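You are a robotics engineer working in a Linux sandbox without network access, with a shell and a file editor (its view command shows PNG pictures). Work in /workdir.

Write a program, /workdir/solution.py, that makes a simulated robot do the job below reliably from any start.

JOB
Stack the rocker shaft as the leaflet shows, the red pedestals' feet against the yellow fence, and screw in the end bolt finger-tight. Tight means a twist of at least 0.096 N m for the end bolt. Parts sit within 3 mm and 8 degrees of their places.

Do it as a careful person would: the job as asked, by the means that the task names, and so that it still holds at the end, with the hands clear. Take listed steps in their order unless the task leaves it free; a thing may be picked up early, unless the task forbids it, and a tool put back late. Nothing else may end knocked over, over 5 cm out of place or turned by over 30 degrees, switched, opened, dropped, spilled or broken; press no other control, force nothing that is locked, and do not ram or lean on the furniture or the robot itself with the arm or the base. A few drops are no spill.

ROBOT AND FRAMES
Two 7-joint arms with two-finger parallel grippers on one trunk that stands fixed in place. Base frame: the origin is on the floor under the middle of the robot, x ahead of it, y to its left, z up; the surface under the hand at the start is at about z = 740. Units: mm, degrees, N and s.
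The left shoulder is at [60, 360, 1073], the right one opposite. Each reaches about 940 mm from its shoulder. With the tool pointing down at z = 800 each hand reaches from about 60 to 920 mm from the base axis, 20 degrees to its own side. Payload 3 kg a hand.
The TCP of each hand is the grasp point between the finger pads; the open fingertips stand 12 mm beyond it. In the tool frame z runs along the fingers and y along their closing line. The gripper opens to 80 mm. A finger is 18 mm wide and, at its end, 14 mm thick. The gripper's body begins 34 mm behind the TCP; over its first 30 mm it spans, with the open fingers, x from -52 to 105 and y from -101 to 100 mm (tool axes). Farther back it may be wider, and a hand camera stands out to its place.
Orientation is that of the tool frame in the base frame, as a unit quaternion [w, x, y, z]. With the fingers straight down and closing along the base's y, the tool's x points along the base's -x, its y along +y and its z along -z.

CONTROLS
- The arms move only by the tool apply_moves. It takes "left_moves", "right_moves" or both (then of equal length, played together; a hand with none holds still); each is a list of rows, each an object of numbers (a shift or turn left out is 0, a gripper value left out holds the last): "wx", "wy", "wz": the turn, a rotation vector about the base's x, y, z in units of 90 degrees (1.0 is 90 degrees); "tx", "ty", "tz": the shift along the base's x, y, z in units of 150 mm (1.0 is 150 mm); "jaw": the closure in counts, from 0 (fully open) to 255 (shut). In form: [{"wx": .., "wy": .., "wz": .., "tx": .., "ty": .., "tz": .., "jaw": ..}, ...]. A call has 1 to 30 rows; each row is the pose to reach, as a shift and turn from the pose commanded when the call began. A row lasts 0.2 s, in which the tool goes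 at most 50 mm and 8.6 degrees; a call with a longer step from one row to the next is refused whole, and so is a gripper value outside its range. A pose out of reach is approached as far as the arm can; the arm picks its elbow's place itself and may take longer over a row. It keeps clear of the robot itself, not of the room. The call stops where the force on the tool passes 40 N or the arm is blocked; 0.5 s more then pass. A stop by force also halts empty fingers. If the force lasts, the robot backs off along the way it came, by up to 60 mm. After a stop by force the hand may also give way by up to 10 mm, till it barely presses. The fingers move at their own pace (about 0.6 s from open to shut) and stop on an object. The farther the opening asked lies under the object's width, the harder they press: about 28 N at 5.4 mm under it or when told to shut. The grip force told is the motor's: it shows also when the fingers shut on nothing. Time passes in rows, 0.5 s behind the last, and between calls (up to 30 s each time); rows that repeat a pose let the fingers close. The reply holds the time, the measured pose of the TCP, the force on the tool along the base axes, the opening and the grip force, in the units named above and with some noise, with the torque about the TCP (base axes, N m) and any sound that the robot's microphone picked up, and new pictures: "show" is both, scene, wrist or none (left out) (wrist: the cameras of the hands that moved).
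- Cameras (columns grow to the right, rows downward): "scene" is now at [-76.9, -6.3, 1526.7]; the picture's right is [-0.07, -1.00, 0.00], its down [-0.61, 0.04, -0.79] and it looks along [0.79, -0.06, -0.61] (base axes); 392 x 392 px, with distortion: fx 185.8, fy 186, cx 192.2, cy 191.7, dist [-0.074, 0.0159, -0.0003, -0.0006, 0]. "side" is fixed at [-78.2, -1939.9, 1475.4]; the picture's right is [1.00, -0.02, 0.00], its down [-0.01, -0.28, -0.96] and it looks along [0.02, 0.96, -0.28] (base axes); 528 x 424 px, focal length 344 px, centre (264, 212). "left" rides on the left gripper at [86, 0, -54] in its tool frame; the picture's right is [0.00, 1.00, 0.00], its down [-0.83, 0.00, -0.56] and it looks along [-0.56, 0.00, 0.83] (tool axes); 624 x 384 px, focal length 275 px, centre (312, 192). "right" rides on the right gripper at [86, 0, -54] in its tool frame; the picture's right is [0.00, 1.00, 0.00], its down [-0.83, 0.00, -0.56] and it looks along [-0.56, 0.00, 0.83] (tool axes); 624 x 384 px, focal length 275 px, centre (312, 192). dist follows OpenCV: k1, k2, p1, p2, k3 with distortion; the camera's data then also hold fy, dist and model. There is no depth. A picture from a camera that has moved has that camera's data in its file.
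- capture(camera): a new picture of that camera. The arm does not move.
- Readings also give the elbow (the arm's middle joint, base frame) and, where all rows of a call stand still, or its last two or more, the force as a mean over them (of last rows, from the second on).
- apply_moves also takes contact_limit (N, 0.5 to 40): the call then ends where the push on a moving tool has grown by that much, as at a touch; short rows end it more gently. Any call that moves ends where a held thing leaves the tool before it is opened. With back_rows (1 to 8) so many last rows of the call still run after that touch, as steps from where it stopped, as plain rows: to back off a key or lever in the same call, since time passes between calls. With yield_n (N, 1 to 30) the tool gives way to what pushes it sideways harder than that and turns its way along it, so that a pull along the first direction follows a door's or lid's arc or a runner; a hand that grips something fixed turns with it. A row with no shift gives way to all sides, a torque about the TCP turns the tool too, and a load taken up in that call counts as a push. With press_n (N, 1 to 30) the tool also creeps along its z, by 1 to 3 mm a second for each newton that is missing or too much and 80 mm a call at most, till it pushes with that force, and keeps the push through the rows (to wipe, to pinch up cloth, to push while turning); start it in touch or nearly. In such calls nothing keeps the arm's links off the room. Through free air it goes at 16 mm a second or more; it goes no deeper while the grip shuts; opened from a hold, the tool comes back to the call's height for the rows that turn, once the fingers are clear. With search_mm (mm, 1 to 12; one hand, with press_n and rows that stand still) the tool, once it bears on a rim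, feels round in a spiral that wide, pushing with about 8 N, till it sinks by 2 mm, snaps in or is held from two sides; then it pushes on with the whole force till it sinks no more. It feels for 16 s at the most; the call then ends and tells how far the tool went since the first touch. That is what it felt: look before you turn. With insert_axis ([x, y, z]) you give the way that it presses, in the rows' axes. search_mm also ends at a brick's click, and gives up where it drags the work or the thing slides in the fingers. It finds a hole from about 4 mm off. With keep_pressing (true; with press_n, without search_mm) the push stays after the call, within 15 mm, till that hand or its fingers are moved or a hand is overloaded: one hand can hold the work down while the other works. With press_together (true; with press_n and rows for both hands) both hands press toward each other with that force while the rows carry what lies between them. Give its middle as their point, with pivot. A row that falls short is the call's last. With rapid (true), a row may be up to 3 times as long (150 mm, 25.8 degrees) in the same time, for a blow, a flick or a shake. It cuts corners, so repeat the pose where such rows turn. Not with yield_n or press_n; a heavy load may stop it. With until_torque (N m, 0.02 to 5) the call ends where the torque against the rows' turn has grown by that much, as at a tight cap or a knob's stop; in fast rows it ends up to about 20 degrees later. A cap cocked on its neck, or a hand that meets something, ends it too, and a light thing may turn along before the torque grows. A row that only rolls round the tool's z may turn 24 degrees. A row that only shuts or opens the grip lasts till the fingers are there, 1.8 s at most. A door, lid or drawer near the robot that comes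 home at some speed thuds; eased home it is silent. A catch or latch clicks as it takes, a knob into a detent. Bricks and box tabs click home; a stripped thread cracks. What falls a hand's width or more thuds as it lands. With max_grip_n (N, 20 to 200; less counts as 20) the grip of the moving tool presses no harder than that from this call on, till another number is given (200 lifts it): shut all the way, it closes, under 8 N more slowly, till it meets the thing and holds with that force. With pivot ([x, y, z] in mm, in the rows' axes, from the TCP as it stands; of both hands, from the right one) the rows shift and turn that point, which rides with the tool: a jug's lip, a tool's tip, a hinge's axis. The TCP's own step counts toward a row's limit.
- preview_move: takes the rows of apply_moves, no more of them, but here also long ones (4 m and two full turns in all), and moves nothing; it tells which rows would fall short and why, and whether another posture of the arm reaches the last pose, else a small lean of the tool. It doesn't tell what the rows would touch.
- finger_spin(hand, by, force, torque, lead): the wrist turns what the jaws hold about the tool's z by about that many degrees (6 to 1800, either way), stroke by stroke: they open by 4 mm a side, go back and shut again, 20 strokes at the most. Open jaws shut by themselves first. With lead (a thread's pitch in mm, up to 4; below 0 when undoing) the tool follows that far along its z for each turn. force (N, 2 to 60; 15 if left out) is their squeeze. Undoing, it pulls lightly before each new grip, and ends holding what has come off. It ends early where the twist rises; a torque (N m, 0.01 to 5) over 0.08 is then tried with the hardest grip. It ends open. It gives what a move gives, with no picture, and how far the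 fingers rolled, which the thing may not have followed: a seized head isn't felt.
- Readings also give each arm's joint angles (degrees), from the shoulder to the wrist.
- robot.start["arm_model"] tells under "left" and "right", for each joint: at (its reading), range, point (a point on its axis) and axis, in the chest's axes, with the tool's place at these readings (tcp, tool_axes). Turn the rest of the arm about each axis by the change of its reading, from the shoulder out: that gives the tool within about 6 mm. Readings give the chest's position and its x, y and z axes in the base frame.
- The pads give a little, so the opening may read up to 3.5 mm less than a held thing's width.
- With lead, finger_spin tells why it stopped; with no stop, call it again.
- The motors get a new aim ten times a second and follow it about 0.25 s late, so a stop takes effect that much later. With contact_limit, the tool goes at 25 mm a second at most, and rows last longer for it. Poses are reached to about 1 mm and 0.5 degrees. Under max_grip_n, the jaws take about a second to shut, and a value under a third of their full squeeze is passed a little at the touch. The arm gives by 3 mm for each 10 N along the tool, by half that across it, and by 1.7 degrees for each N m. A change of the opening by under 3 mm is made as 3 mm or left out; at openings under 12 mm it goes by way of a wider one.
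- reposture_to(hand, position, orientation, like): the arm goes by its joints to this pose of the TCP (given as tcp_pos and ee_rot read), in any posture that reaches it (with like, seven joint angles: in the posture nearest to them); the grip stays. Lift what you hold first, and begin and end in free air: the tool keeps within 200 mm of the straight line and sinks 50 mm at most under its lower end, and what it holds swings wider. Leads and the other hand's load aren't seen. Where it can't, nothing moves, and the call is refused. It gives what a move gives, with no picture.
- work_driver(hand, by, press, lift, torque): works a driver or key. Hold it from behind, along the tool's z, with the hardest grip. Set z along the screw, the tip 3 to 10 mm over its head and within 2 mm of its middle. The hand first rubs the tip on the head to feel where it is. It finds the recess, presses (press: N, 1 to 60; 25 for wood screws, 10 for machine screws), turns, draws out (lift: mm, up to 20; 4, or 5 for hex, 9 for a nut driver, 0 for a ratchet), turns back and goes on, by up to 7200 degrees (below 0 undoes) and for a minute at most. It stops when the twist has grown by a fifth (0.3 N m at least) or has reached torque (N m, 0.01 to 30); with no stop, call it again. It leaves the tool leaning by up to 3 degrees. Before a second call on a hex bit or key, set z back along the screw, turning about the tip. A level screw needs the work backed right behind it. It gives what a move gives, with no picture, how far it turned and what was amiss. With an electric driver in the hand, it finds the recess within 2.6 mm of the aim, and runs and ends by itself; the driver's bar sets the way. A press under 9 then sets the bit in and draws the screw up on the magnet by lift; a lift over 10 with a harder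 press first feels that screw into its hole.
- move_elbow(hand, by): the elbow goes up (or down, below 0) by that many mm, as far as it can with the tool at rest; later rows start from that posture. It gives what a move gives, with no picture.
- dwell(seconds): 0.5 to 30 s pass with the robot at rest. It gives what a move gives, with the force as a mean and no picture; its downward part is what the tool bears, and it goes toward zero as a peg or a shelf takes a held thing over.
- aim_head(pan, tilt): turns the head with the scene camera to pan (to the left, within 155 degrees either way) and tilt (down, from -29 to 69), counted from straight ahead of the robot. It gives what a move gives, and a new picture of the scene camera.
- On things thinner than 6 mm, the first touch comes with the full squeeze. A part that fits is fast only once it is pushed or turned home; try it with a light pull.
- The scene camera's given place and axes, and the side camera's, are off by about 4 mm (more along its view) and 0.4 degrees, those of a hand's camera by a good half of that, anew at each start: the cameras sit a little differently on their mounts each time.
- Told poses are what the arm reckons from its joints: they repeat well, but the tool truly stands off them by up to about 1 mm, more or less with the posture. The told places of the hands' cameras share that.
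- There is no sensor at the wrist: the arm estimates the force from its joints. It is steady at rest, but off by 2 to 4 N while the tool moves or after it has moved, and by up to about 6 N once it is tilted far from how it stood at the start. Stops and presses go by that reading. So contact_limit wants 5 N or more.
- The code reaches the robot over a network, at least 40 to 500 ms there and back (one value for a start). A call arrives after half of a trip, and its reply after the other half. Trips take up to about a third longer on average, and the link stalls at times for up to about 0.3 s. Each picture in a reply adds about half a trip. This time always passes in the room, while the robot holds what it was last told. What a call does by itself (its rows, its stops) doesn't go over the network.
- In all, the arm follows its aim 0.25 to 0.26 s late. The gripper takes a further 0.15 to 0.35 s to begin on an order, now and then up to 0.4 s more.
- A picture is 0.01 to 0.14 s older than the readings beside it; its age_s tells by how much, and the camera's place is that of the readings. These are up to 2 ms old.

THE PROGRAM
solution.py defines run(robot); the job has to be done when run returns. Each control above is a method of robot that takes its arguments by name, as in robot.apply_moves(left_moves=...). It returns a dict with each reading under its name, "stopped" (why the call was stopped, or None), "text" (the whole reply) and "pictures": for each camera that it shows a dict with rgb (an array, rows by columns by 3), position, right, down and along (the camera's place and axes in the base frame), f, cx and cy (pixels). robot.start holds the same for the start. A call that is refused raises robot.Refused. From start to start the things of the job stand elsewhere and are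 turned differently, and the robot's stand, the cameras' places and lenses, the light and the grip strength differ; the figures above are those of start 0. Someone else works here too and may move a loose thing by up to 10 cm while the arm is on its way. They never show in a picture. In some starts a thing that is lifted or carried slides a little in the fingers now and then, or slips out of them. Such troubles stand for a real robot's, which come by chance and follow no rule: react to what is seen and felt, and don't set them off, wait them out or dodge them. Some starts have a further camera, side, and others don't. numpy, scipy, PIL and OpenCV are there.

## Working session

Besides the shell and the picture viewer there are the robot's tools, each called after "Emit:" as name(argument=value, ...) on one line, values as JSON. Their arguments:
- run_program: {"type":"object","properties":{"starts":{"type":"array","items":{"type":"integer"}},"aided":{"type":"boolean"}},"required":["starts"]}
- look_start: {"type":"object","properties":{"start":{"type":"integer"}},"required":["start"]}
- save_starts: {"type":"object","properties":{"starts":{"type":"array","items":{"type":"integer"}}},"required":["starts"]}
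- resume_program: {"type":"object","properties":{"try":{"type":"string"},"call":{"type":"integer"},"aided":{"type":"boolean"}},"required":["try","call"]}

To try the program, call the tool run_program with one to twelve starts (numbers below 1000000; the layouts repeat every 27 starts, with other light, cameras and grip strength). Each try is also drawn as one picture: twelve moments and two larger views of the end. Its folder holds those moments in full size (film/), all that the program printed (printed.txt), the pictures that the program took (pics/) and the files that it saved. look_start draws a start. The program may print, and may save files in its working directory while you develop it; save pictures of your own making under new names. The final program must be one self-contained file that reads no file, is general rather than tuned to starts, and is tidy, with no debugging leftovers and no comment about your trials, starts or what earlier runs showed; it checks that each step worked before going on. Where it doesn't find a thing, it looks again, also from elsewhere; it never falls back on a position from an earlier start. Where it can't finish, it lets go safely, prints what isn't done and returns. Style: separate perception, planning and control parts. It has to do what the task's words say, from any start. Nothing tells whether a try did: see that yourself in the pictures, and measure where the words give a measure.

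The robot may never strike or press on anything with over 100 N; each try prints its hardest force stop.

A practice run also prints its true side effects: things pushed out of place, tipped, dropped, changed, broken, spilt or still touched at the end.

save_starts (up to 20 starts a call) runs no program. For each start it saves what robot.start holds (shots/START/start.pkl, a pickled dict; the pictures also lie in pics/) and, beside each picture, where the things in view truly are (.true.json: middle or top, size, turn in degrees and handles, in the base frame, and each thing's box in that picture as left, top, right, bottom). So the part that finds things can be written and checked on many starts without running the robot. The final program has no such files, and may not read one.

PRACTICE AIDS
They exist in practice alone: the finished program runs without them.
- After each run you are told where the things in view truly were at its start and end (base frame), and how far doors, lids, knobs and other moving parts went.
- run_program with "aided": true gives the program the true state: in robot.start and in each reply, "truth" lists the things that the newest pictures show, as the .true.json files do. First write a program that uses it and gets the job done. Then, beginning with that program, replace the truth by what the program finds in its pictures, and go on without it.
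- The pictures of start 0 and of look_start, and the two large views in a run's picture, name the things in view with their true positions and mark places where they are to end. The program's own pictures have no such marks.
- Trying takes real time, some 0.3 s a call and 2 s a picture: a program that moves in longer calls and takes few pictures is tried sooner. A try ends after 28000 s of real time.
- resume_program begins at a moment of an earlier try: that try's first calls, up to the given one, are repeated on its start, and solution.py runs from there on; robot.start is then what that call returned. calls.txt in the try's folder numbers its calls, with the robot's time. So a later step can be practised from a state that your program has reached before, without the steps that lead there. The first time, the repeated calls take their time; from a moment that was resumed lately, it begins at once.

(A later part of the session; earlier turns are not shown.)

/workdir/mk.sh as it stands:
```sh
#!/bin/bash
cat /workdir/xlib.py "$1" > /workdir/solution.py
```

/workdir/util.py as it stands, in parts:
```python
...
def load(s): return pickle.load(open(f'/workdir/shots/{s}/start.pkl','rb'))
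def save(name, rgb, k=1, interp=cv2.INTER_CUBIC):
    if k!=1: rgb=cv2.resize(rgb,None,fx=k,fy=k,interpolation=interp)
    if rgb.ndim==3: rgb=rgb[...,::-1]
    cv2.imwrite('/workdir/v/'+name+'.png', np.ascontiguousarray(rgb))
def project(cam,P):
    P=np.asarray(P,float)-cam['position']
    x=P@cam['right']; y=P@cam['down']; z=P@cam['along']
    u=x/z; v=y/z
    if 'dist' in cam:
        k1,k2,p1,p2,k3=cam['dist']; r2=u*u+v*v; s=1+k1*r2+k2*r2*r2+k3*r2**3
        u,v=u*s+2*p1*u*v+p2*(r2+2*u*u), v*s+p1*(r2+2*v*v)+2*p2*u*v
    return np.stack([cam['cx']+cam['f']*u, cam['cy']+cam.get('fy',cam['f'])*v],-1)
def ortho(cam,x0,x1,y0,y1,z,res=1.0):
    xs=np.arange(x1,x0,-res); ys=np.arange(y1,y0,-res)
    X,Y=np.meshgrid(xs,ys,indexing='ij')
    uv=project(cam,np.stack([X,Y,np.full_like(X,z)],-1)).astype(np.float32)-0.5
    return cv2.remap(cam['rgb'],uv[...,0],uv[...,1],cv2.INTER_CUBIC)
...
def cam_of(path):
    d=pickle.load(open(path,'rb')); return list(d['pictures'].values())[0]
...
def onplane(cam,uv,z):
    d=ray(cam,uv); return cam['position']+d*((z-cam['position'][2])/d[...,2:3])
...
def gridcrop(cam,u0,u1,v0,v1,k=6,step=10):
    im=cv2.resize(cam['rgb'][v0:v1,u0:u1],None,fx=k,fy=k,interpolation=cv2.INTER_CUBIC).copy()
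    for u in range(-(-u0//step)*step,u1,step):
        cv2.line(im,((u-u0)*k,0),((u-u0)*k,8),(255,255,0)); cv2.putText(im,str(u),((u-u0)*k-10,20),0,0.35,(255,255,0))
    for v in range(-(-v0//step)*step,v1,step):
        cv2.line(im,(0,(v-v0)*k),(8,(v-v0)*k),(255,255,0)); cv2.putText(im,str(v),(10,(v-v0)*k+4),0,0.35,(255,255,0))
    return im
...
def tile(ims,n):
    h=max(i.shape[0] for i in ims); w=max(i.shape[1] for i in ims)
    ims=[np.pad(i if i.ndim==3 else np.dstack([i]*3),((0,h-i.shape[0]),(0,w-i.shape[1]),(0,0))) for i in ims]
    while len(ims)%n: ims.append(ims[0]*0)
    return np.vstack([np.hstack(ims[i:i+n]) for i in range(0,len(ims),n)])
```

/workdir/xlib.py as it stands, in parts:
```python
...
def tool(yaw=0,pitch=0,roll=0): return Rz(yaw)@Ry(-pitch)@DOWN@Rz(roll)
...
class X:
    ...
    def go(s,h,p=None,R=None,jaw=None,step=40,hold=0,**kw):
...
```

View /workdir/v/a.png

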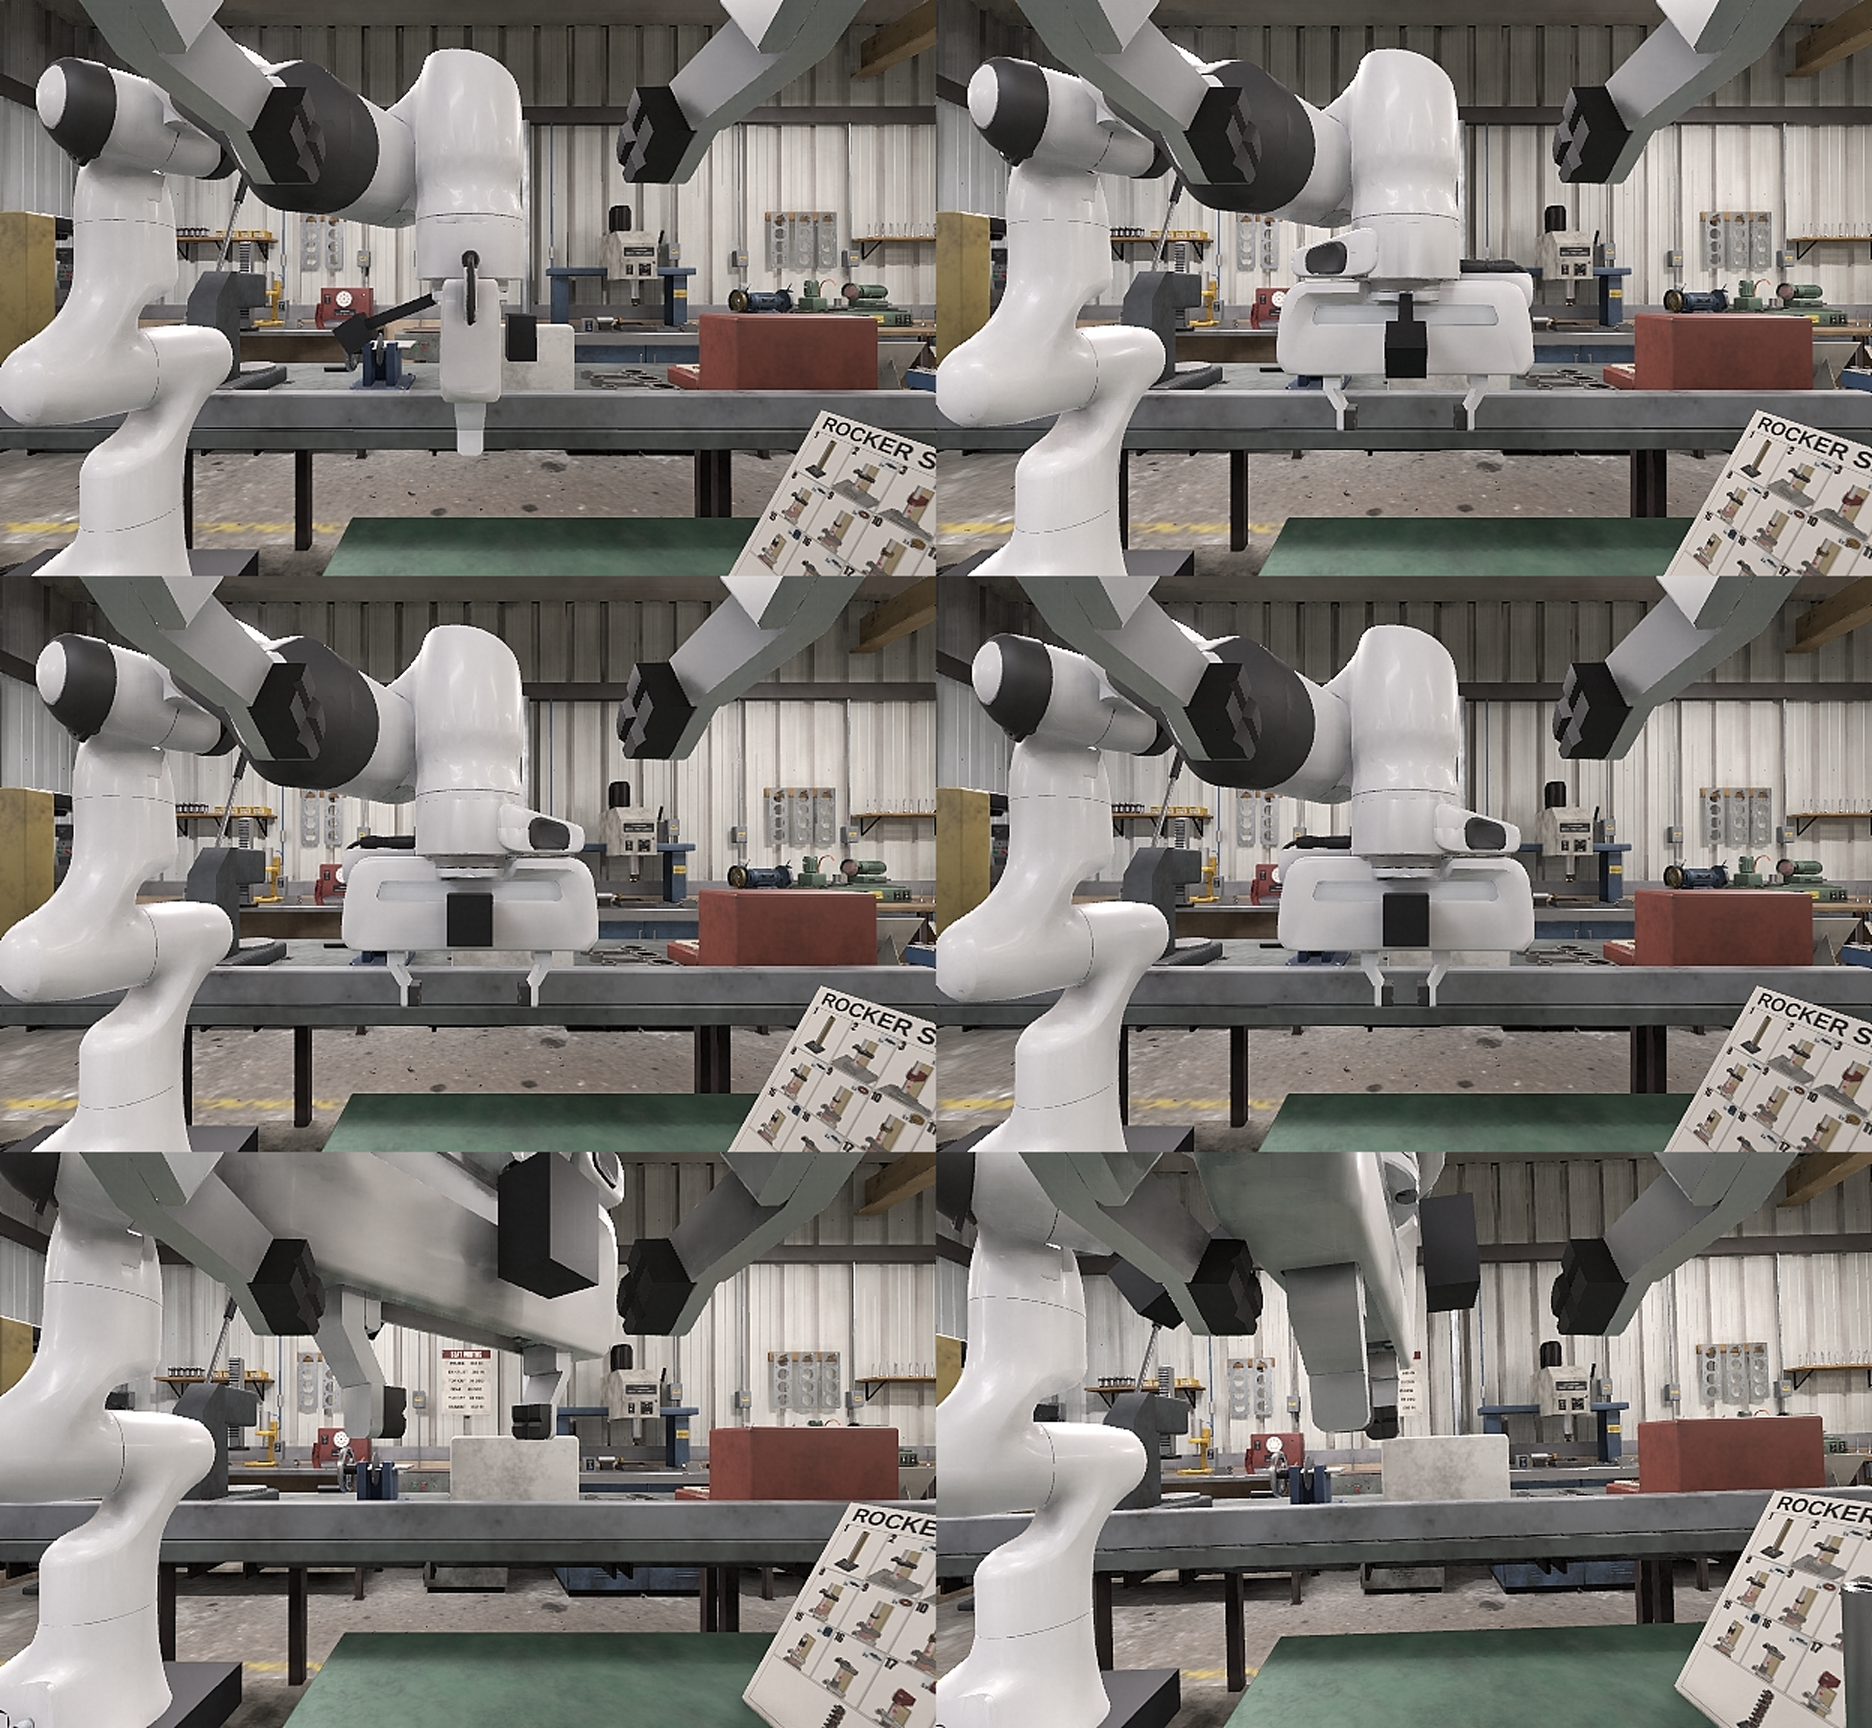

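```bash
cd /workdir; cat > ba.py <<'E'
from util import *
from scipy.optimize import least_squares
from scipy.spatial.transform import Rotation as Rot
import sys,itertools
def finger_mask():
    m=np.full((384,624),255,np.uint8); m[245:,:235]=0; m[245:,389:]=0; return m
def corrected(cam,e):
    c=dict(cam); R=np.stack([cam['right'],cam['down'],cam['along']],1)
    U,_,V=np.linalg.svd(R); R=U@V
    c['position']=cam['position']+R@e[:3]; R2=R@Rot.from_rotvec(e[3:6],degrees=True).as_matrix()
    c['right'],c['down'],c['along']=R2.T
    if len(e)>6: c['f']=cam['f']*(1+e[6]/100)
    return c
def pair_obs(cams,z=740,res=0.6):
    """dense patch matches between rectified views of the table plane"""
    out=[]
    ctr=np.mean([onplane(c,np.array([312.,150]),z) for c in cams],0)
    x0,x1,y0,y1=ctr[0]-200,ctr[0]+200,ctr[1]-220,ctr[1]+220
    sift=cv2.SIFT_create(contrastThreshold=0.01)
    F=[]
    for c in cams:
        cc=dict(c); cc['rgb']=finger_mask(); m=cv2.erode(ortho(cc,x0,x1,y0,y1,z,res),np.ones((15,15)))
        g=cv2.cvtColor(ortho(c,x0,x1,y0,y1,z,res),cv2.COLOR_RGB2GRAY)
        k,d=sift.detectAndCompute(g,(m>250).astype(np.uint8))
        p=np.array([q.pt for q in k])-0.25
        W=np.c_[x1-p[:,1]*res,y1-p[:,0]*res,np.full(len(p),z)]
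        F.append((W,project(c,W),d))
    for i,j in itertools.combinations(range(len(cams)),2):
        for a,b in cv2.BFMatcher().knnMatch(F[i][2],F[j][2],k=2):
            if a.distance<0.75*b.distance and np.linalg.norm(F[i][0][a.queryIdx]-F[j][0][a.trainIdx])<35:
                out.append((i,j,*F[i][1][a.queryIdx],*F[j][1][a.trainIdx]))
    return np.array(out)
def solve(cams,O,nf=6,perview=0.3):
    I,J=O[:,0].astype(int),O[:,1].astype(int); n=len(cams)
    def res(x):
        cs=[corrected(c,x[:nf]) for c in cams]
        pv=x[nf:].reshape(n,6)
        cs=[corrected(c,p) for c,p in zip(cs,pv)]
        P=np.array([c['position'] for c in cs]); Rm=np.array([[c['right'],c['down'],c['along']] for c in cs]); f=cs[0]['f']
        da=np.einsum('ni,nij->nj',np.c_[(O[:,2:4]-[312,192])/f,np.ones(len(O))],Rm[I]); db=np.einsum('ni,nij->nj',np.c_[(O[:,4:6]-[312,192])/f,np.ones(len(O))],Rm[J])
        B=P[J]-P[I]; na=np.cross(B,da); nb=np.cross(B,db)
        r=np.einsum('ni,ni->n',na,db)/np.sqrt((na**2).sum(1)+(nb**2).sum(1))*f
        return np.r_[r/0.3,(pv/[perview,perview,perview,perview/6,perview/6,perview/6]).ravel()]
    r=least_squares(res,np.zeros(nf+6*n),loss='soft_l1'); r=least_squares(res,r.x,loss='cauchy')
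    cov=np.linalg.inv(r.jac.T@r.jac)
    return r.x,np.sqrt(np.diag(cov))[:nf],np.median(abs(r.fun[:len(O)]))*0.3
if __name__=='__main__':
    R=sys.argv[1]
    for h in ('right','left'):
        cams=[cam_of(f'{R}/cal_{h}_{k}.pkl') for k in range(8)]
        O=pair_obs(cams)
        for nf in (6,7):
            x,sd,m=solve(cams,O,nf); print(h,len(O),x[:nf].round(2),sd.round(2),m)
        print(x[nf:].reshape(-1,6).round(2))
E
python3 ba.py runs/004_start0
```

```text
right 580 [ 0.83  2.34 -8.06  0.31 -0.07  0.2 ] [0.48 0.54 1.31 0.1  0.1  0.19] 0.6098951359582863
right 580 [ 0.84  2.42 -8.07  0.33 -0.07  0.2  -0.26] [0.48 0.58 1.31 0.12 0.1  0.19 0.78] 0.6111258339396898
[[-0.01  0.05 -0.02  0.    0.01 -0.12]
 [ 0.07  0.04  0.06 -0.02  0.02 -0.02]
 [ 0.06 -0.07  0.44  0.03  0.01  0.01]
 [-0.13 -0.06  0.24  0.   -0.02  0.  ]
 [-0.05  0.33 -0.04 -0.01 -0.    0.03]
 [ 0.06 -0.12 -0.17 -0.01  0.01 -0.01]
 [ 0.17  0.09 -0.17 -0.01  0.    0.01]
 [-0.37 -0.1  -0.03  0.01 -0.02 -0.  ]]
left 638 [ 0.97 -0.69  1.13 -0.22 -0.14 -0.04] [0.45 0.48 1.12 0.09 0.11 0.19] 0.2644277846287091
left 638 [ 0.83 -0.43  1.09 -0.15 -0.1  -0.05 -0.63] [0.47 0.58 1.11 0.12 0.11 0.19 0.78] 0.26387675926638204
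[[-0.17 -0.01  0.01  0.01 -0.    0.01]
 [ 0.52 -0.02  0.01 -0.01  0.03  0.04]
 [ 0.07 -0.08  0.06  0.02  0.   -0.02]
 [ 0.02 -0.08  0.   -0.01  0.   -0.03]
 [ 0.   -0.19  0.02  0.02 -0.01  0.24]
 [ 0.11  0.1  -0.04 -0.02  0.    0.02]
 [-0.04  0.21 -0.11 -0.01  0.   -0.02]
 [-0.26  0.09  0.03 -0.01 -0.01 -0.  ]]
```

```bash
cd /workdir; python3 -c "
from util import *
ims=[gridcrop(load(0)['pictures']['right'],60,230,250,384,5),gridcrop(load(0)['pictures']['right'],394,564,250,384,5)]
ims+=[gridcrop(load(s)['pictures'][h],130,230,250,384,4)[:, :] for s,h in []]
save('a',tile(ims,2))
ims=[load(s)['pictures'][h]['rgb'][255:384,60:564] for s in range(0,12) for h in ('right','left')]
save('b',tile(ims,3))
"
```

```text
(no output)
```

View /workdir/v/a.png

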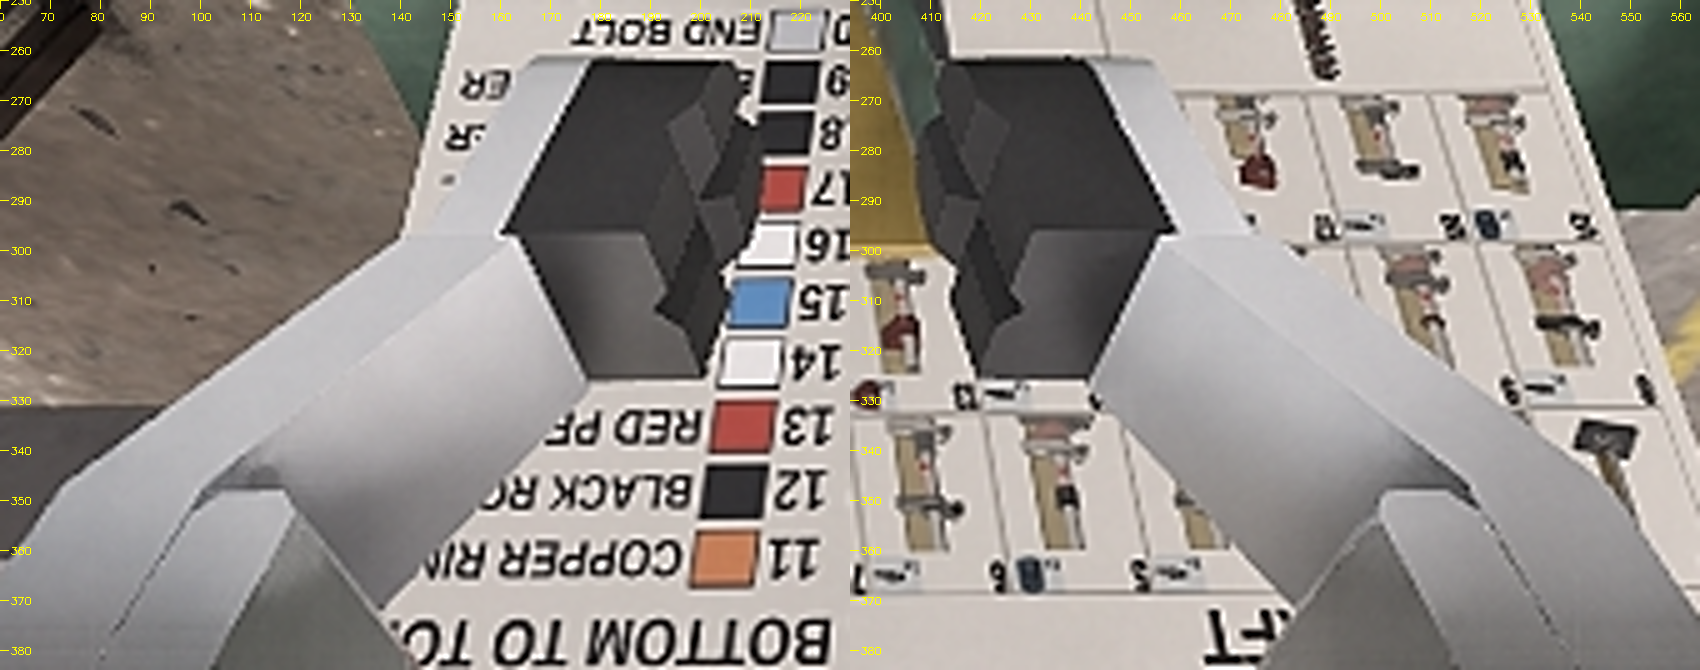

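View /workdir/v/b.png

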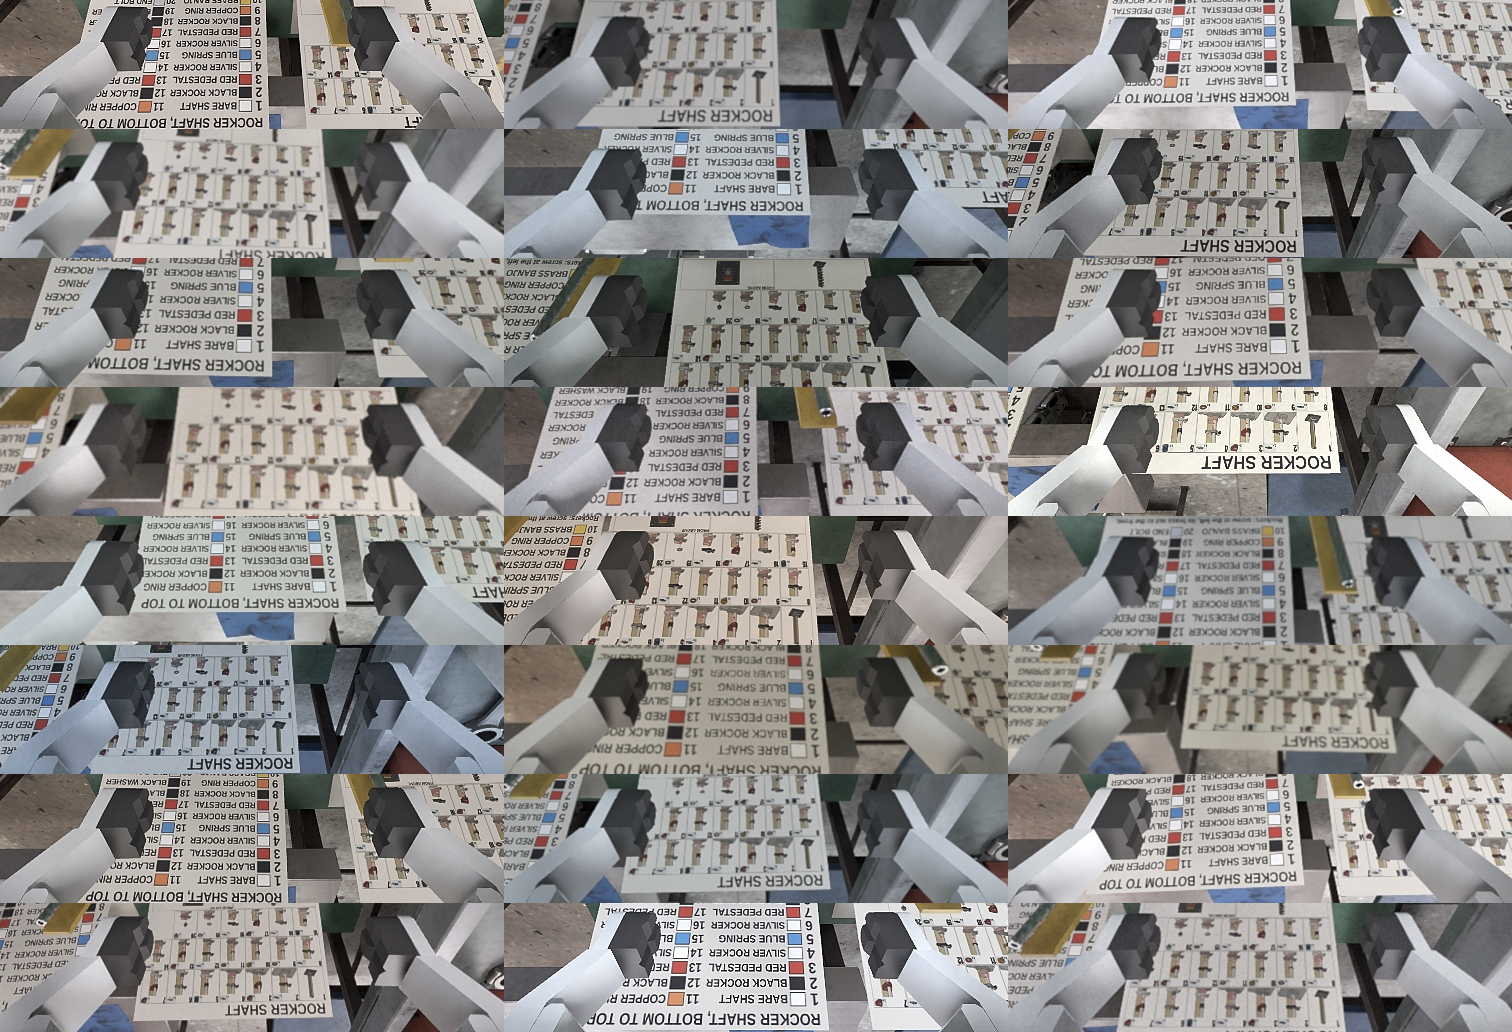

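```bash
cd /workdir; python3 -c "
from ba import *
R='runs/003_start0/'
eR=np.array([0.83,2.34,-8.06,.31,-.07,.2]); eL=np.array([0.97,-0.69,1.13,-.22,-.14,-.04])
C=lambda n,e=eR: corrected(cam_of(R+n+'.pkl'),e)
top=C('top'); top2=C('top2')
f=lambda u,v:(624-u/1.5,384-v/1.5)
g=lambda u,v:f(u,v-1152); h=lambda u,v:f(u-936,v-1152)
print('shaft top',tri([(top,g(469,1425)),(top2,h(1405,1375))]))
print('fence TL',tri([(top,g(432,1382)),(top2,h(1373,1392))]))
print('fence TR',tri([(top,g(509,1382)),(top2,h(1438,1392))]))
rk=C('rack'); r3=C('rack3')
print('collar',tri([(top,g(469,1582)),(rk,f(78,118))]))
print('plate FR',tri([(top,g(533,1651)),(rk,f(188,243))]))
print('washer',tri([(rk,f(573,312)),(r3,f(456,763-576))]))
print('bolt',tri([(rk,f(585,221)),(r3,f(494,682-576)),(top,g(735,1647))]))
print('rack FR',tri([(rk,f(782,395)),(r3,f(702,857-576))]))
rock=C('rock',eL)
for p in [(329,180),(333,511)]: print(665-p[1]*.15,260-p[0]*.15)
R='runs/004_start0/'
ims=[]
for n,pl in (('g0','xz'),('g1','yz'),('g2','yz')):
    c=C(n); d=pickle.load(open(R+n+'.pkl','rb')); p=np.array(d['left_tcp_pos'])
    a,b=np.meshgrid(np.arange(-200,130,.5),np.arange(300,-30,-.5))
    uv=project(c,p+np.stack([a,0*a,b],-1)).astype(np.float32)-.5
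    im=cv2.remap(c['rgb'],uv[...,0],uv[...,1],cv2.INTER_CUBIC)
    for t in range(-200,130,20): cv2.line(im,((t+200)*2,0),((t+200)*2,660),(255,255,0) if t%100 else (255,0,0))
    for t in range(-20,300,20): cv2.line(im,(0,(300-t)*2),(660,(300-t)*2),(255,255,0) if t%100 else (255,0,0))
    ims.append(im)
save('a',tile(ims,3))
"
```

```text
shaft top (array([7.10800e+02, 2.90000e-01, 1.02218e+03]), [array([-0.,  0.]), array([ 0., -0.])])
fence TL (array([ 746.94,   19.55, 1010.43]), [array([ 0.2, -0. ]), array([-0.2, -0. ])])
fence TR (array([ 746.9 ,  -20.26, 1010.35]), [array([0.4, 0. ]), array([-0.4,  0. ])])
collar (array([ 7.0917e+02, -4.8000e-01,  7.7346e+02]), [array([-0.5,  0.7]), array([ 1.3, -1. ])])
plate FR (array([653.8 , -59.34, 746.86]), [array([-0.4,  0.7]), array([ 1.2, -1.2])])
washer (array([ 606.65, -224.9 ,  766.23]), [array([ 0.4, -0.4]), array([-0.5,  0.5])])
bolt (array([ 654.11, -237.74,  761.93]), [array([ 0. , -0.2]), array([ 0.5, -0.2]), array([-0.2,  0.1])])
rack FR (array([ 582.16, -297.59,  751.35]), [array([ 0., -0.]), array([-0.,  0.])])
638.0 210.65
588.35 210.05Traceback (most recent call last):
  File "<string>", line 23, in <module>
    c=C(n); d=pickle.load(open(R+n+'.pkl','rb')); p=np.array(d['left_tcp_pos'])
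                                                             ~^^^^^^^^^^^^^^^^
KeyError: 'left_tcp_pos'
```

View /workdir/v/a.png

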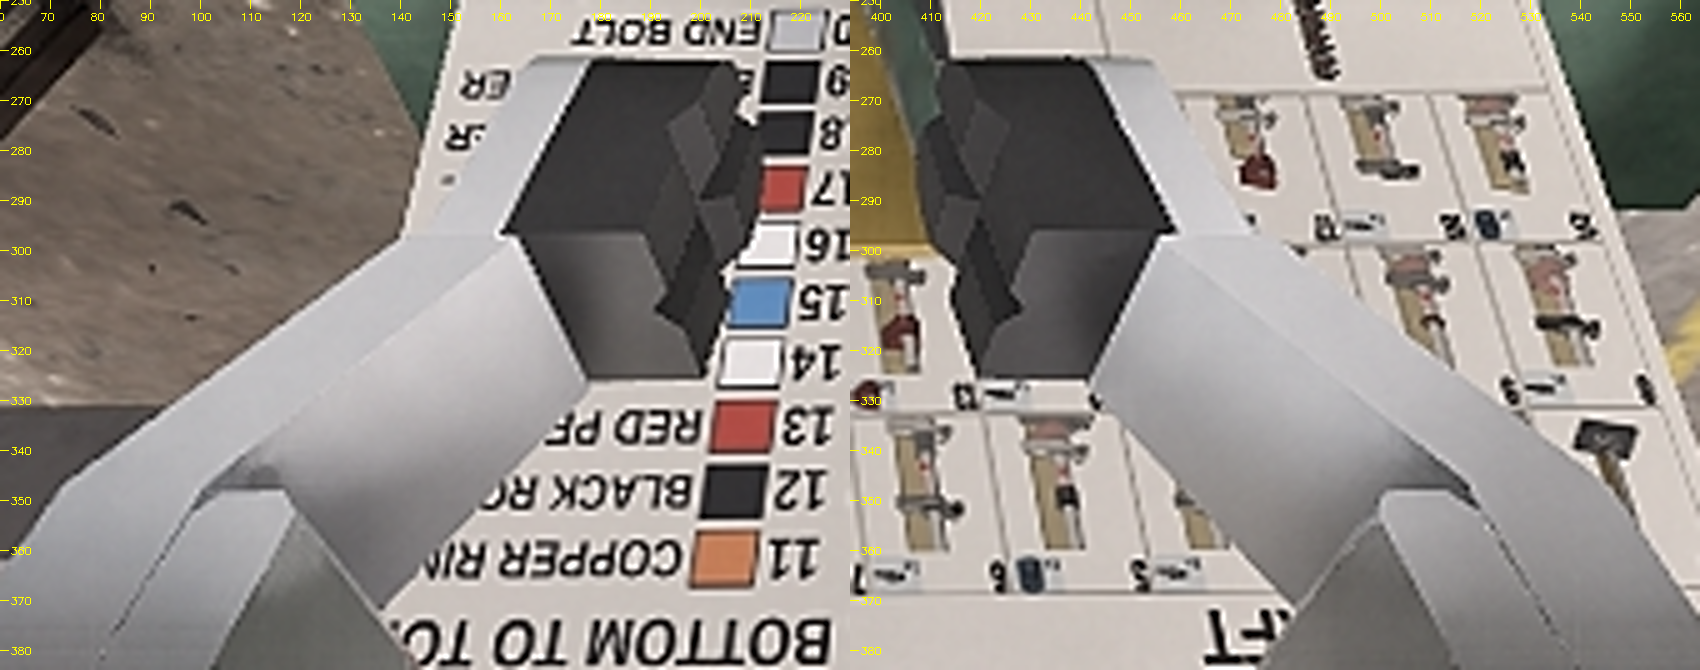

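```bash
cd /workdir; python3 -c "
from ba import *
eR=np.array([0.83,2.34,-8.06,.31,-.07,.2])
R='runs/004_start0/'
ims=[]
for n,pl in (('g0','xz'),('g1','yz'),('g2','yz')):
    c=corrected(cam_of(R+n+'.pkl'),eR); p=np.array([519.7,130.2,1080.1])
    a,b=np.meshgrid(np.arange(-200,130,.5),np.arange(300,-30,-.5))
    uv=project(c,p+np.stack([a,0*a,b],-1)).astype(np.float32)-.5
    im=cv2.remap(c['rgb'],uv[...,0],uv[...,1],cv2.INTER_CUBIC)
    for t in range(-200,130,20): cv2.line(im,((t+200)*2,0),((t+200)*2,660),(255,255,0) if t%100 else (255,0,0))
    for t in range(-20,300,20): cv2.line(im,(0,(300-t)*2),(660,(300-t)*2),(255,255,0) if t%100 else (255,0,0))
    ims.append(im)
save('a',tile(ims,3))
"
cat > e3.py <<'E'
def run(robot):
    x=X(robot); x.show=lambda *a:None
    for h,sg in (('right',-1),('left',1)):
        x.go(h,[430,sg*260,1100],tool(0,-25))
        x.go(h,[400,sg*260,900],tool(0,-34))
        for j in (80,45,12):
            L=x.go(h,jaw=j,hold=5,show='wrist'); pickle.dump(L,open('fing_%s_%d.pkl'%(h,j),'wb'))
        x.go(h,[500,sg*260,1100],tool(0,0),jaw=80)
        x.go(h,R=tool(0,15,-90))
        x.go(h,[620,sg*220,1080],tool(0,34,-180))
        L=x.go(h,[660,sg*190,1030],tool(0,34,-180),hold=1,show='wrist'); pickle.dump(L,open('surv_%s.pkl'%h,'wb'))
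        x.go(h,[520,sg*300,1100])
E
./mk.sh e3.py
```

```text
(no output)
```

View /workdir/v/a.png

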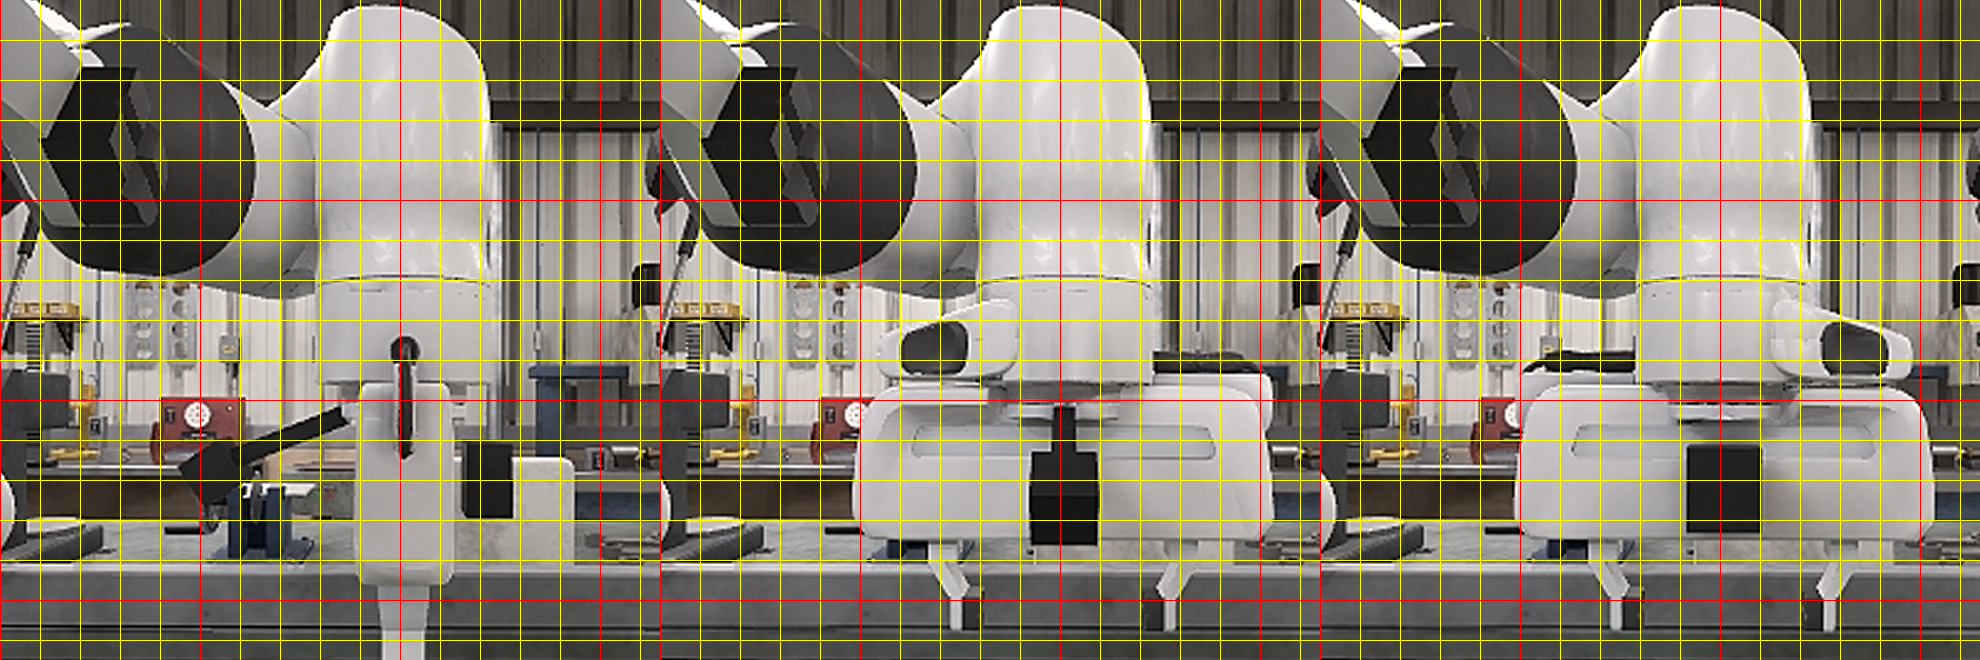

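Emit:
run_program(starts=[0,4,7,15,18], aided=true)

```text
start 0: the program ran to its end; ended at 45 s after 20 calls; force stops 0; side effects: none; picture: runs/005_start0/film.png
truly, at the start (base frame, mm): exhaust rocker middle [592.0, 214.0, 747.0], turned 85.0 degrees; rocker pedestal middle [576.0, -24.0, 749.0], turned 175.0 degrees; intake rocker middle [579.0, 64.0, 747.0], turned 135.0 degrees; spacer spring middle [803.0, -254.0, 750.0], turned 45.0 degrees; intake rocker middle [641.0, 215.0, 747.0], turned 85.0 degrees; rocker pedestal middle [765.0, -148.0, 749.0], turned 169.0 degrees; exhaust rocker middle [674.0, 104.0, 747.0], turned -102.0 degrees; copper ring middle [605.0, -125.0, 766.0], turned -86.0 degrees; oil feed banjo middle [748.0, -243.0, 745.0], turned -11.0 degrees; copper ring middle [605.0, -175.0, 766.0], turned -95.0 degrees; exhaust rocker middle [744.0, 119.0, 747.0], turned -77.0 degrees; rocker pedestal middle [797.0, -1.0, 749.0], turned -74.0 degrees; intake rocker middle [742.0, 225.0, 747.0], turned -99.0 degrees; spacer spring middle [497.0, -66.0, 750.0], turned -146.0 degrees; intake rocker middle [834.0, 104.0, 747.0], turned -178.0 degrees; rocker pedestal middle [844.0, -166.0, 749.0], turned -173.0 degrees
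truly, at the end (base frame, mm): exhaust rocker middle [592.0, 214.0, 747.0], turned 85.0 degrees; rocker pedestal middle [576.0, -24.0, 749.0], turned 175.0 degrees; intake rocker middle [579.0, 64.0, 747.0], turned 135.0 degrees; spacer spring middle [803.0, -254.0, 750.0], turned 45.0 degrees; intake rocker middle [641.0, 215.0, 747.0], turned 85.0 degrees; rocker pedestal middle [765.0, -148.0, 749.0], turned 169.0 degrees; exhaust rocker middle [674.0, 104.0, 747.0], turned -102.0 degrees; copper ring middle [605.0, -125.0, 766.0], turned -86.0 degrees; oil feed banjo middle [748.0, -243.0, 745.0], turned -11.0 degrees; copper ring middle [605.0, -175.0, 766.0], turned -95.0 degrees; exhaust rocker middle [744.0, 119.0, 747.0], turned -77.0 degrees; rocker pedestal middle [797.0, -1.0, 749.0], turned -74.0 degrees; intake rocker middle [742.0, 225.0, 747.0], turned -99.0 degrees; spacer spring middle [497.0, -66.0, 750.0], turned -146.0 degrees; intake rocker middle [834.0, 104.0, 747.0], turned -178.0 degrees; rocker pedestal middle [844.0, -166.0, 749.0], turned -173.0 degrees

start 4: the program ran to its end; ended at 43 s after 20 calls; force stops 0; side effects: none; picture: runs/005_start4/film.png
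truly, at the start (base frame, mm): exhaust rocker middle [464.0, 289.0, 747.0], turned 114.0 degrees; rocker pedestal middle [624.0, -25.0, 749.0], turned -87.0 degrees; intake rocker middle [488.0, 191.0, 747.0], turned 147.0 degrees; spacer spring middle [730.0, -161.0, 750.0], turned 54.0 degrees; intake rocker middle [564.0, 264.0, 747.0], turned -99.0 degrees; rocker pedestal middle [642.0, -113.0, 749.0], turned -56.0 degrees; exhaust rocker middle [615.0, 230.0, 747.0], turned -89.0 degrees; oil feed banjo middle [564.0, -232.0, 745.0], turned -152.0 degrees; exhaust rocker middle [758.0, 111.0, 747.0], turned -80.0 degrees; rocker pedestal middle [772.0, -31.0, 749.0], turned 171.0 degrees; intake rocker middle [685.0, 273.0, 747.0], turned 139.0 degrees; spacer spring middle [589.0, 107.0, 750.0], turned -170.0 degrees; intake rocker middle [839.0, 137.0, 747.0], turned -78.0 degrees; rocker pedestal middle [659.0, -225.0, 749.0], turned 97.0 degrees; exhaust rocker middle [792.0, 226.0, 747.0], turned -84.0 degrees; end bolt middle [457.0, -131.0, 752.0], turned 20.0 degrees
truly, at the end (base frame, mm): exhaust rocker middle [464.0, 289.0, 747.0], turned 114.0 degrees; rocker pedestal middle [624.0, -25.0, 749.0], turned -87.0 degrees; intake rocker middle [488.0, 191.0, 747.0], turned 147.0 degrees; spacer spring middle [730.0, -161.0, 750.0], turned 54.0 degrees; intake rocker middle [564.0, 264.0, 747.0], turned -99.0 degrees; rocker pedestal middle [642.0, -113.0, 749.0], turned -56.0 degrees; exhaust rocker middle [615.0, 230.0, 747.0], turned -89.0 degrees; copper ring middle [415.0, 66.0, 766.0], turned -73.0 degrees; oil feed banjo middle [564.0, -232.0, 745.0], turned -152.0 degrees; copper ring middle [426.0, 17.0, 766.0], turned -82.0 degrees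; exhaust rocker middle [758.0, 111.0, 747.0], turned -80.0 degrees; rocker pedestal middle [772.0, -31.0, 749.0], turned 171.0 degrees; intake rocker middle [685.0, 273.0, 747.0], turned 139.0 degrees; spacer spring middle [589.0, 107.0, 750.0], turned -170.0 degrees; intake rocker middle [839.0, 137.0, 747.0], turned -78.0 degrees; rocker pedestal middle [659.0, -225.0, 749.0], turned 97.0 degrees

start 7: the program ran to its end; ended at 50 s after 20 calls; force stops 0; side effects: none; picture: runs/005_start7/film.png
truly, at the start (base frame, mm): exhaust rocker middle [588.0, 154.0, 747.0], turned -105.0 degrees; rocker pedestal middle [730.0, -197.0, 749.0], turned 1.0 degrees; intake rocker middle [550.0, -41.0, 747.0], turned 134.0 degrees; spacer spring middle [704.0, -475.0, 750.0], turned -168.0 degrees; intake rocker middle [574.0, 62.0, 747.0], turned -81.0 degrees; rocker pedestal middle [624.0, -277.0, 749.0], turned -168.0 degrees; exhaust rocker middle [670.0, 0.0, 747.0], turned -50.0 degrees; copper ring middle [491.0, -161.0, 766.0], turned -86.0 degrees; oil feed banjo middle [634.0, -86.0, 745.0], turned -176.0 degrees; copper ring middle [492.0, -211.0, 766.0], turned -95.0 degrees; exhaust rocker middle [746.0, 34.0, 747.0], turned -86.0 degrees; rocker pedestal middle [793.0, -276.0, 749.0], turned -165.0 degrees; intake rocker middle [666.0, 133.0, 747.0], turned -93.0 degrees; spacer spring middle [805.0, -204.0, 750.0], turned 47.0 degrees; intake rocker middle [821.0, -59.0, 747.0], turned -85.0 degrees; rocker pedestal middle [661.0, -377.0, 749.0], turned 56.0 degrees
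truly, at the end (base frame, mm): exhaust rocker middle [588.0, 154.0, 747.0], turned -105.0 degrees; rocker pedestal middle [730.0, -197.0, 749.0], turned 1.0 degrees; intake rocker middle [550.0, -41.0, 747.0], turned 134.0 degrees; spacer spring middle [704.0, -475.0, 750.0], turned -168.0 degrees; intake rocker middle [574.0, 62.0, 747.0], turned -81.0 degrees; rocker pedestal middle [624.0, -277.0, 749.0], turned -168.0 degrees; exhaust rocker middle [670.0, 0.0, 747.0], turned -50.0 degrees; copper ring middle [491.0, -161.0, 766.0], turned -86.0 degrees; oil feed banjo middle [634.0, -86.0, 745.0], turned -176.0 degrees; copper ring middle [492.0, -211.0, 766.0], turned -95.0 degrees; exhaust rocker middle [746.0, 34.0, 747.0], turned -86.0 degrees; rocker pedestal middle [793.0, -276.0, 749.0], turned -165.0 degrees; intake rocker middle [666.0, 133.0, 747.0], turned -93.0 degrees; spacer spring middle [805.0, -204.0, 750.0], turned 47.0 degrees; intake rocker middle [821.0, -59.0, 747.0], turned -85.0 degrees; rocker pedestal middle [661.0, -377.0, 749.0], turned 56.0 degrees

start 15: the program ran to its end; ended at 39 s after 20 calls; force stops 0; side effects: none; picture: runs/005_start15/film.png
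truly, at the start (base frame, mm): exhaust rocker middle [491.0, 141.0, 747.0], turned -54.0 degrees; rocker pedestal middle [709.0, -100.0, 749.0], turned -159.0 degrees; intake rocker middle [540.0, 37.0, 747.0], turned -11.0 degrees; spacer spring middle [562.0, -43.0, 750.0], turned -122.0 degrees; intake rocker middle [593.0, 189.0, 747.0], turned -49.0 degrees; rocker pedestal middle [724.0, -287.0, 749.0], turned 25.0 degrees; exhaust rocker middle [618.0, 94.0, 747.0], turned -73.0 degrees; copper ring middle [591.0, -122.0, 766.0], turned -84.0 degrees; oil feed banjo middle [499.0, -218.0, 745.0], turned 115.0 degrees; copper ring middle [593.0, -172.0, 766.0], turned -93.0 degrees; exhaust rocker middle [733.0, 90.0, 747.0], turned -69.0 degrees; rocker pedestal middle [837.0, -136.0, 749.0], turned -16.0 degrees; intake rocker middle [760.0, 183.0, 747.0], turned 80.0 degrees; spacer spring middle [846.0, -27.0, 750.0], turned -93.0 degrees; intake rocker middle [829.0, 87.0, 747.0], turned 52.0 degrees; rocker pedestal middle [836.0, -222.0, 749.0], turned -97.0 degrees
truly, at the end (base frame, mm): exhaust rocker middle [491.0, 141.0, 747.0], turned -54.0 degrees; rocker pedestal middle [709.0, -100.0, 749.0], turned -159.0 degrees; intake rocker middle [540.0, 37.0, 747.0], turned -11.0 degrees; spacer spring middle [562.0, -43.0, 750.0], turned -122.0 degrees; intake rocker middle [593.0, 189.0, 747.0], turned -49.0 degrees; rocker pedestal middle [724.0, -287.0, 749.0], turned 25.0 degrees; exhaust rocker middle [618.0, 94.0, 747.0], turned -73.0 degrees; copper ring middle [591.0, -122.0, 766.0], turned -84.0 degrees; oil feed banjo middle [499.0, -218.0, 745.0], turned 115.0 degrees; copper ring middle [593.0, -172.0, 766.0], turned -93.0 degrees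; exhaust rocker middle [733.0, 90.0, 747.0], turned -69.0 degrees; rocker pedestal middle [837.0, -136.0, 749.0], turned -16.0 degrees; intake rocker middle [760.0, 183.0, 747.0], turned 80.0 degrees; spacer spring middle [846.0, -27.0, 750.0], turned -93.0 degrees; intake rocker middle [829.0, 87.0, 747.0], turned 52.0 degrees; rocker pedestal middle [836.0, -222.0, 749.0], turned -97.0 degrees

start 18: the program ran to its end; ended at 48 s after 20 calls; force stops 0; side effects: none; picture: runs/005_start18/film.png
truly, at the start (base frame, mm): exhaust rocker middle [574.0, 299.0, 747.0], turned 157.0 degrees; rocker pedestal middle [707.0, -34.0, 749.0], turned -117.0 degrees; intake rocker middle [552.0, 129.0, 747.0], turned -140.0 degrees; spacer spring middle [717.0, -221.0, 750.0], turned 54.0 degrees; intake rocker middle [645.0, 323.0, 747.0], turned -84.0 degrees; rocker pedestal middle [778.0, -54.0, 749.0], turned -93.0 degrees; exhaust rocker middle [658.0, 192.0, 747.0], turned 166.0 degrees; copper ring middle [618.0, -88.0, 766.0], turned -86.0 degrees; oil feed banjo middle [474.0, 33.0, 745.0], turned -144.0 degrees; copper ring middle [618.0, -138.0, 766.0], turned -95.0 degrees; exhaust rocker middle [738.0, 161.0, 747.0], turned -82.0 degrees; rocker pedestal middle [847.0, -52.0, 749.0], turned 164.0 degrees; intake rocker middle [746.0, 291.0, 747.0], turned -85.0 degrees; spacer spring middle [756.0, -359.0, 750.0], turned 126.0 degrees; intake rocker middle [851.0, 71.0, 747.0], turned 38.0 degrees; rocker pedestal middle [831.0, -198.0, 749.0], turned -97.0 degrees
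truly, at the end (base frame, mm): exhaust rocker middle [574.0, 299.0, 747.0], turned 157.0 degrees; rocker pedestal middle [707.0, -34.0, 749.0], turned -117.0 degrees; intake rocker middle [552.0, 129.0, 747.0], turned -140.0 degrees; spacer spring middle [717.0, -221.0, 750.0], turned 54.0 degrees; intake rocker middle [645.0, 323.0, 747.0], turned -84.0 degrees; rocker pedestal middle [778.0, -54.0, 749.0], turned -93.0 degrees; exhaust rocker middle [658.0, 192.0, 747.0], turned 166.0 degrees; copper ring middle [618.0, -88.0, 766.0], turned -86.0 degrees; oil feed banjo middle [474.0, 33.0, 745.0], turned -144.0 degrees; copper ring middle [618.0, -138.0, 766.0], turned -95.0 degrees; exhaust rocker middle [738.0, 161.0, 747.0], turned -82.0 degrees; rocker pedestal middle [847.0, -52.0, 749.0], turned 164.0 degrees; intake rocker middle [746.0, 291.0, 747.0], turned -85.0 degrees; spacer spring middle [756.0, -359.0, 750.0], turned 126.0 degrees; intake rocker middle [851.0, 71.0, 747.0], turned 38.0 degrees; rocker pedestal middle [831.0, -198.0, 749.0], turned -97.0 degrees
```

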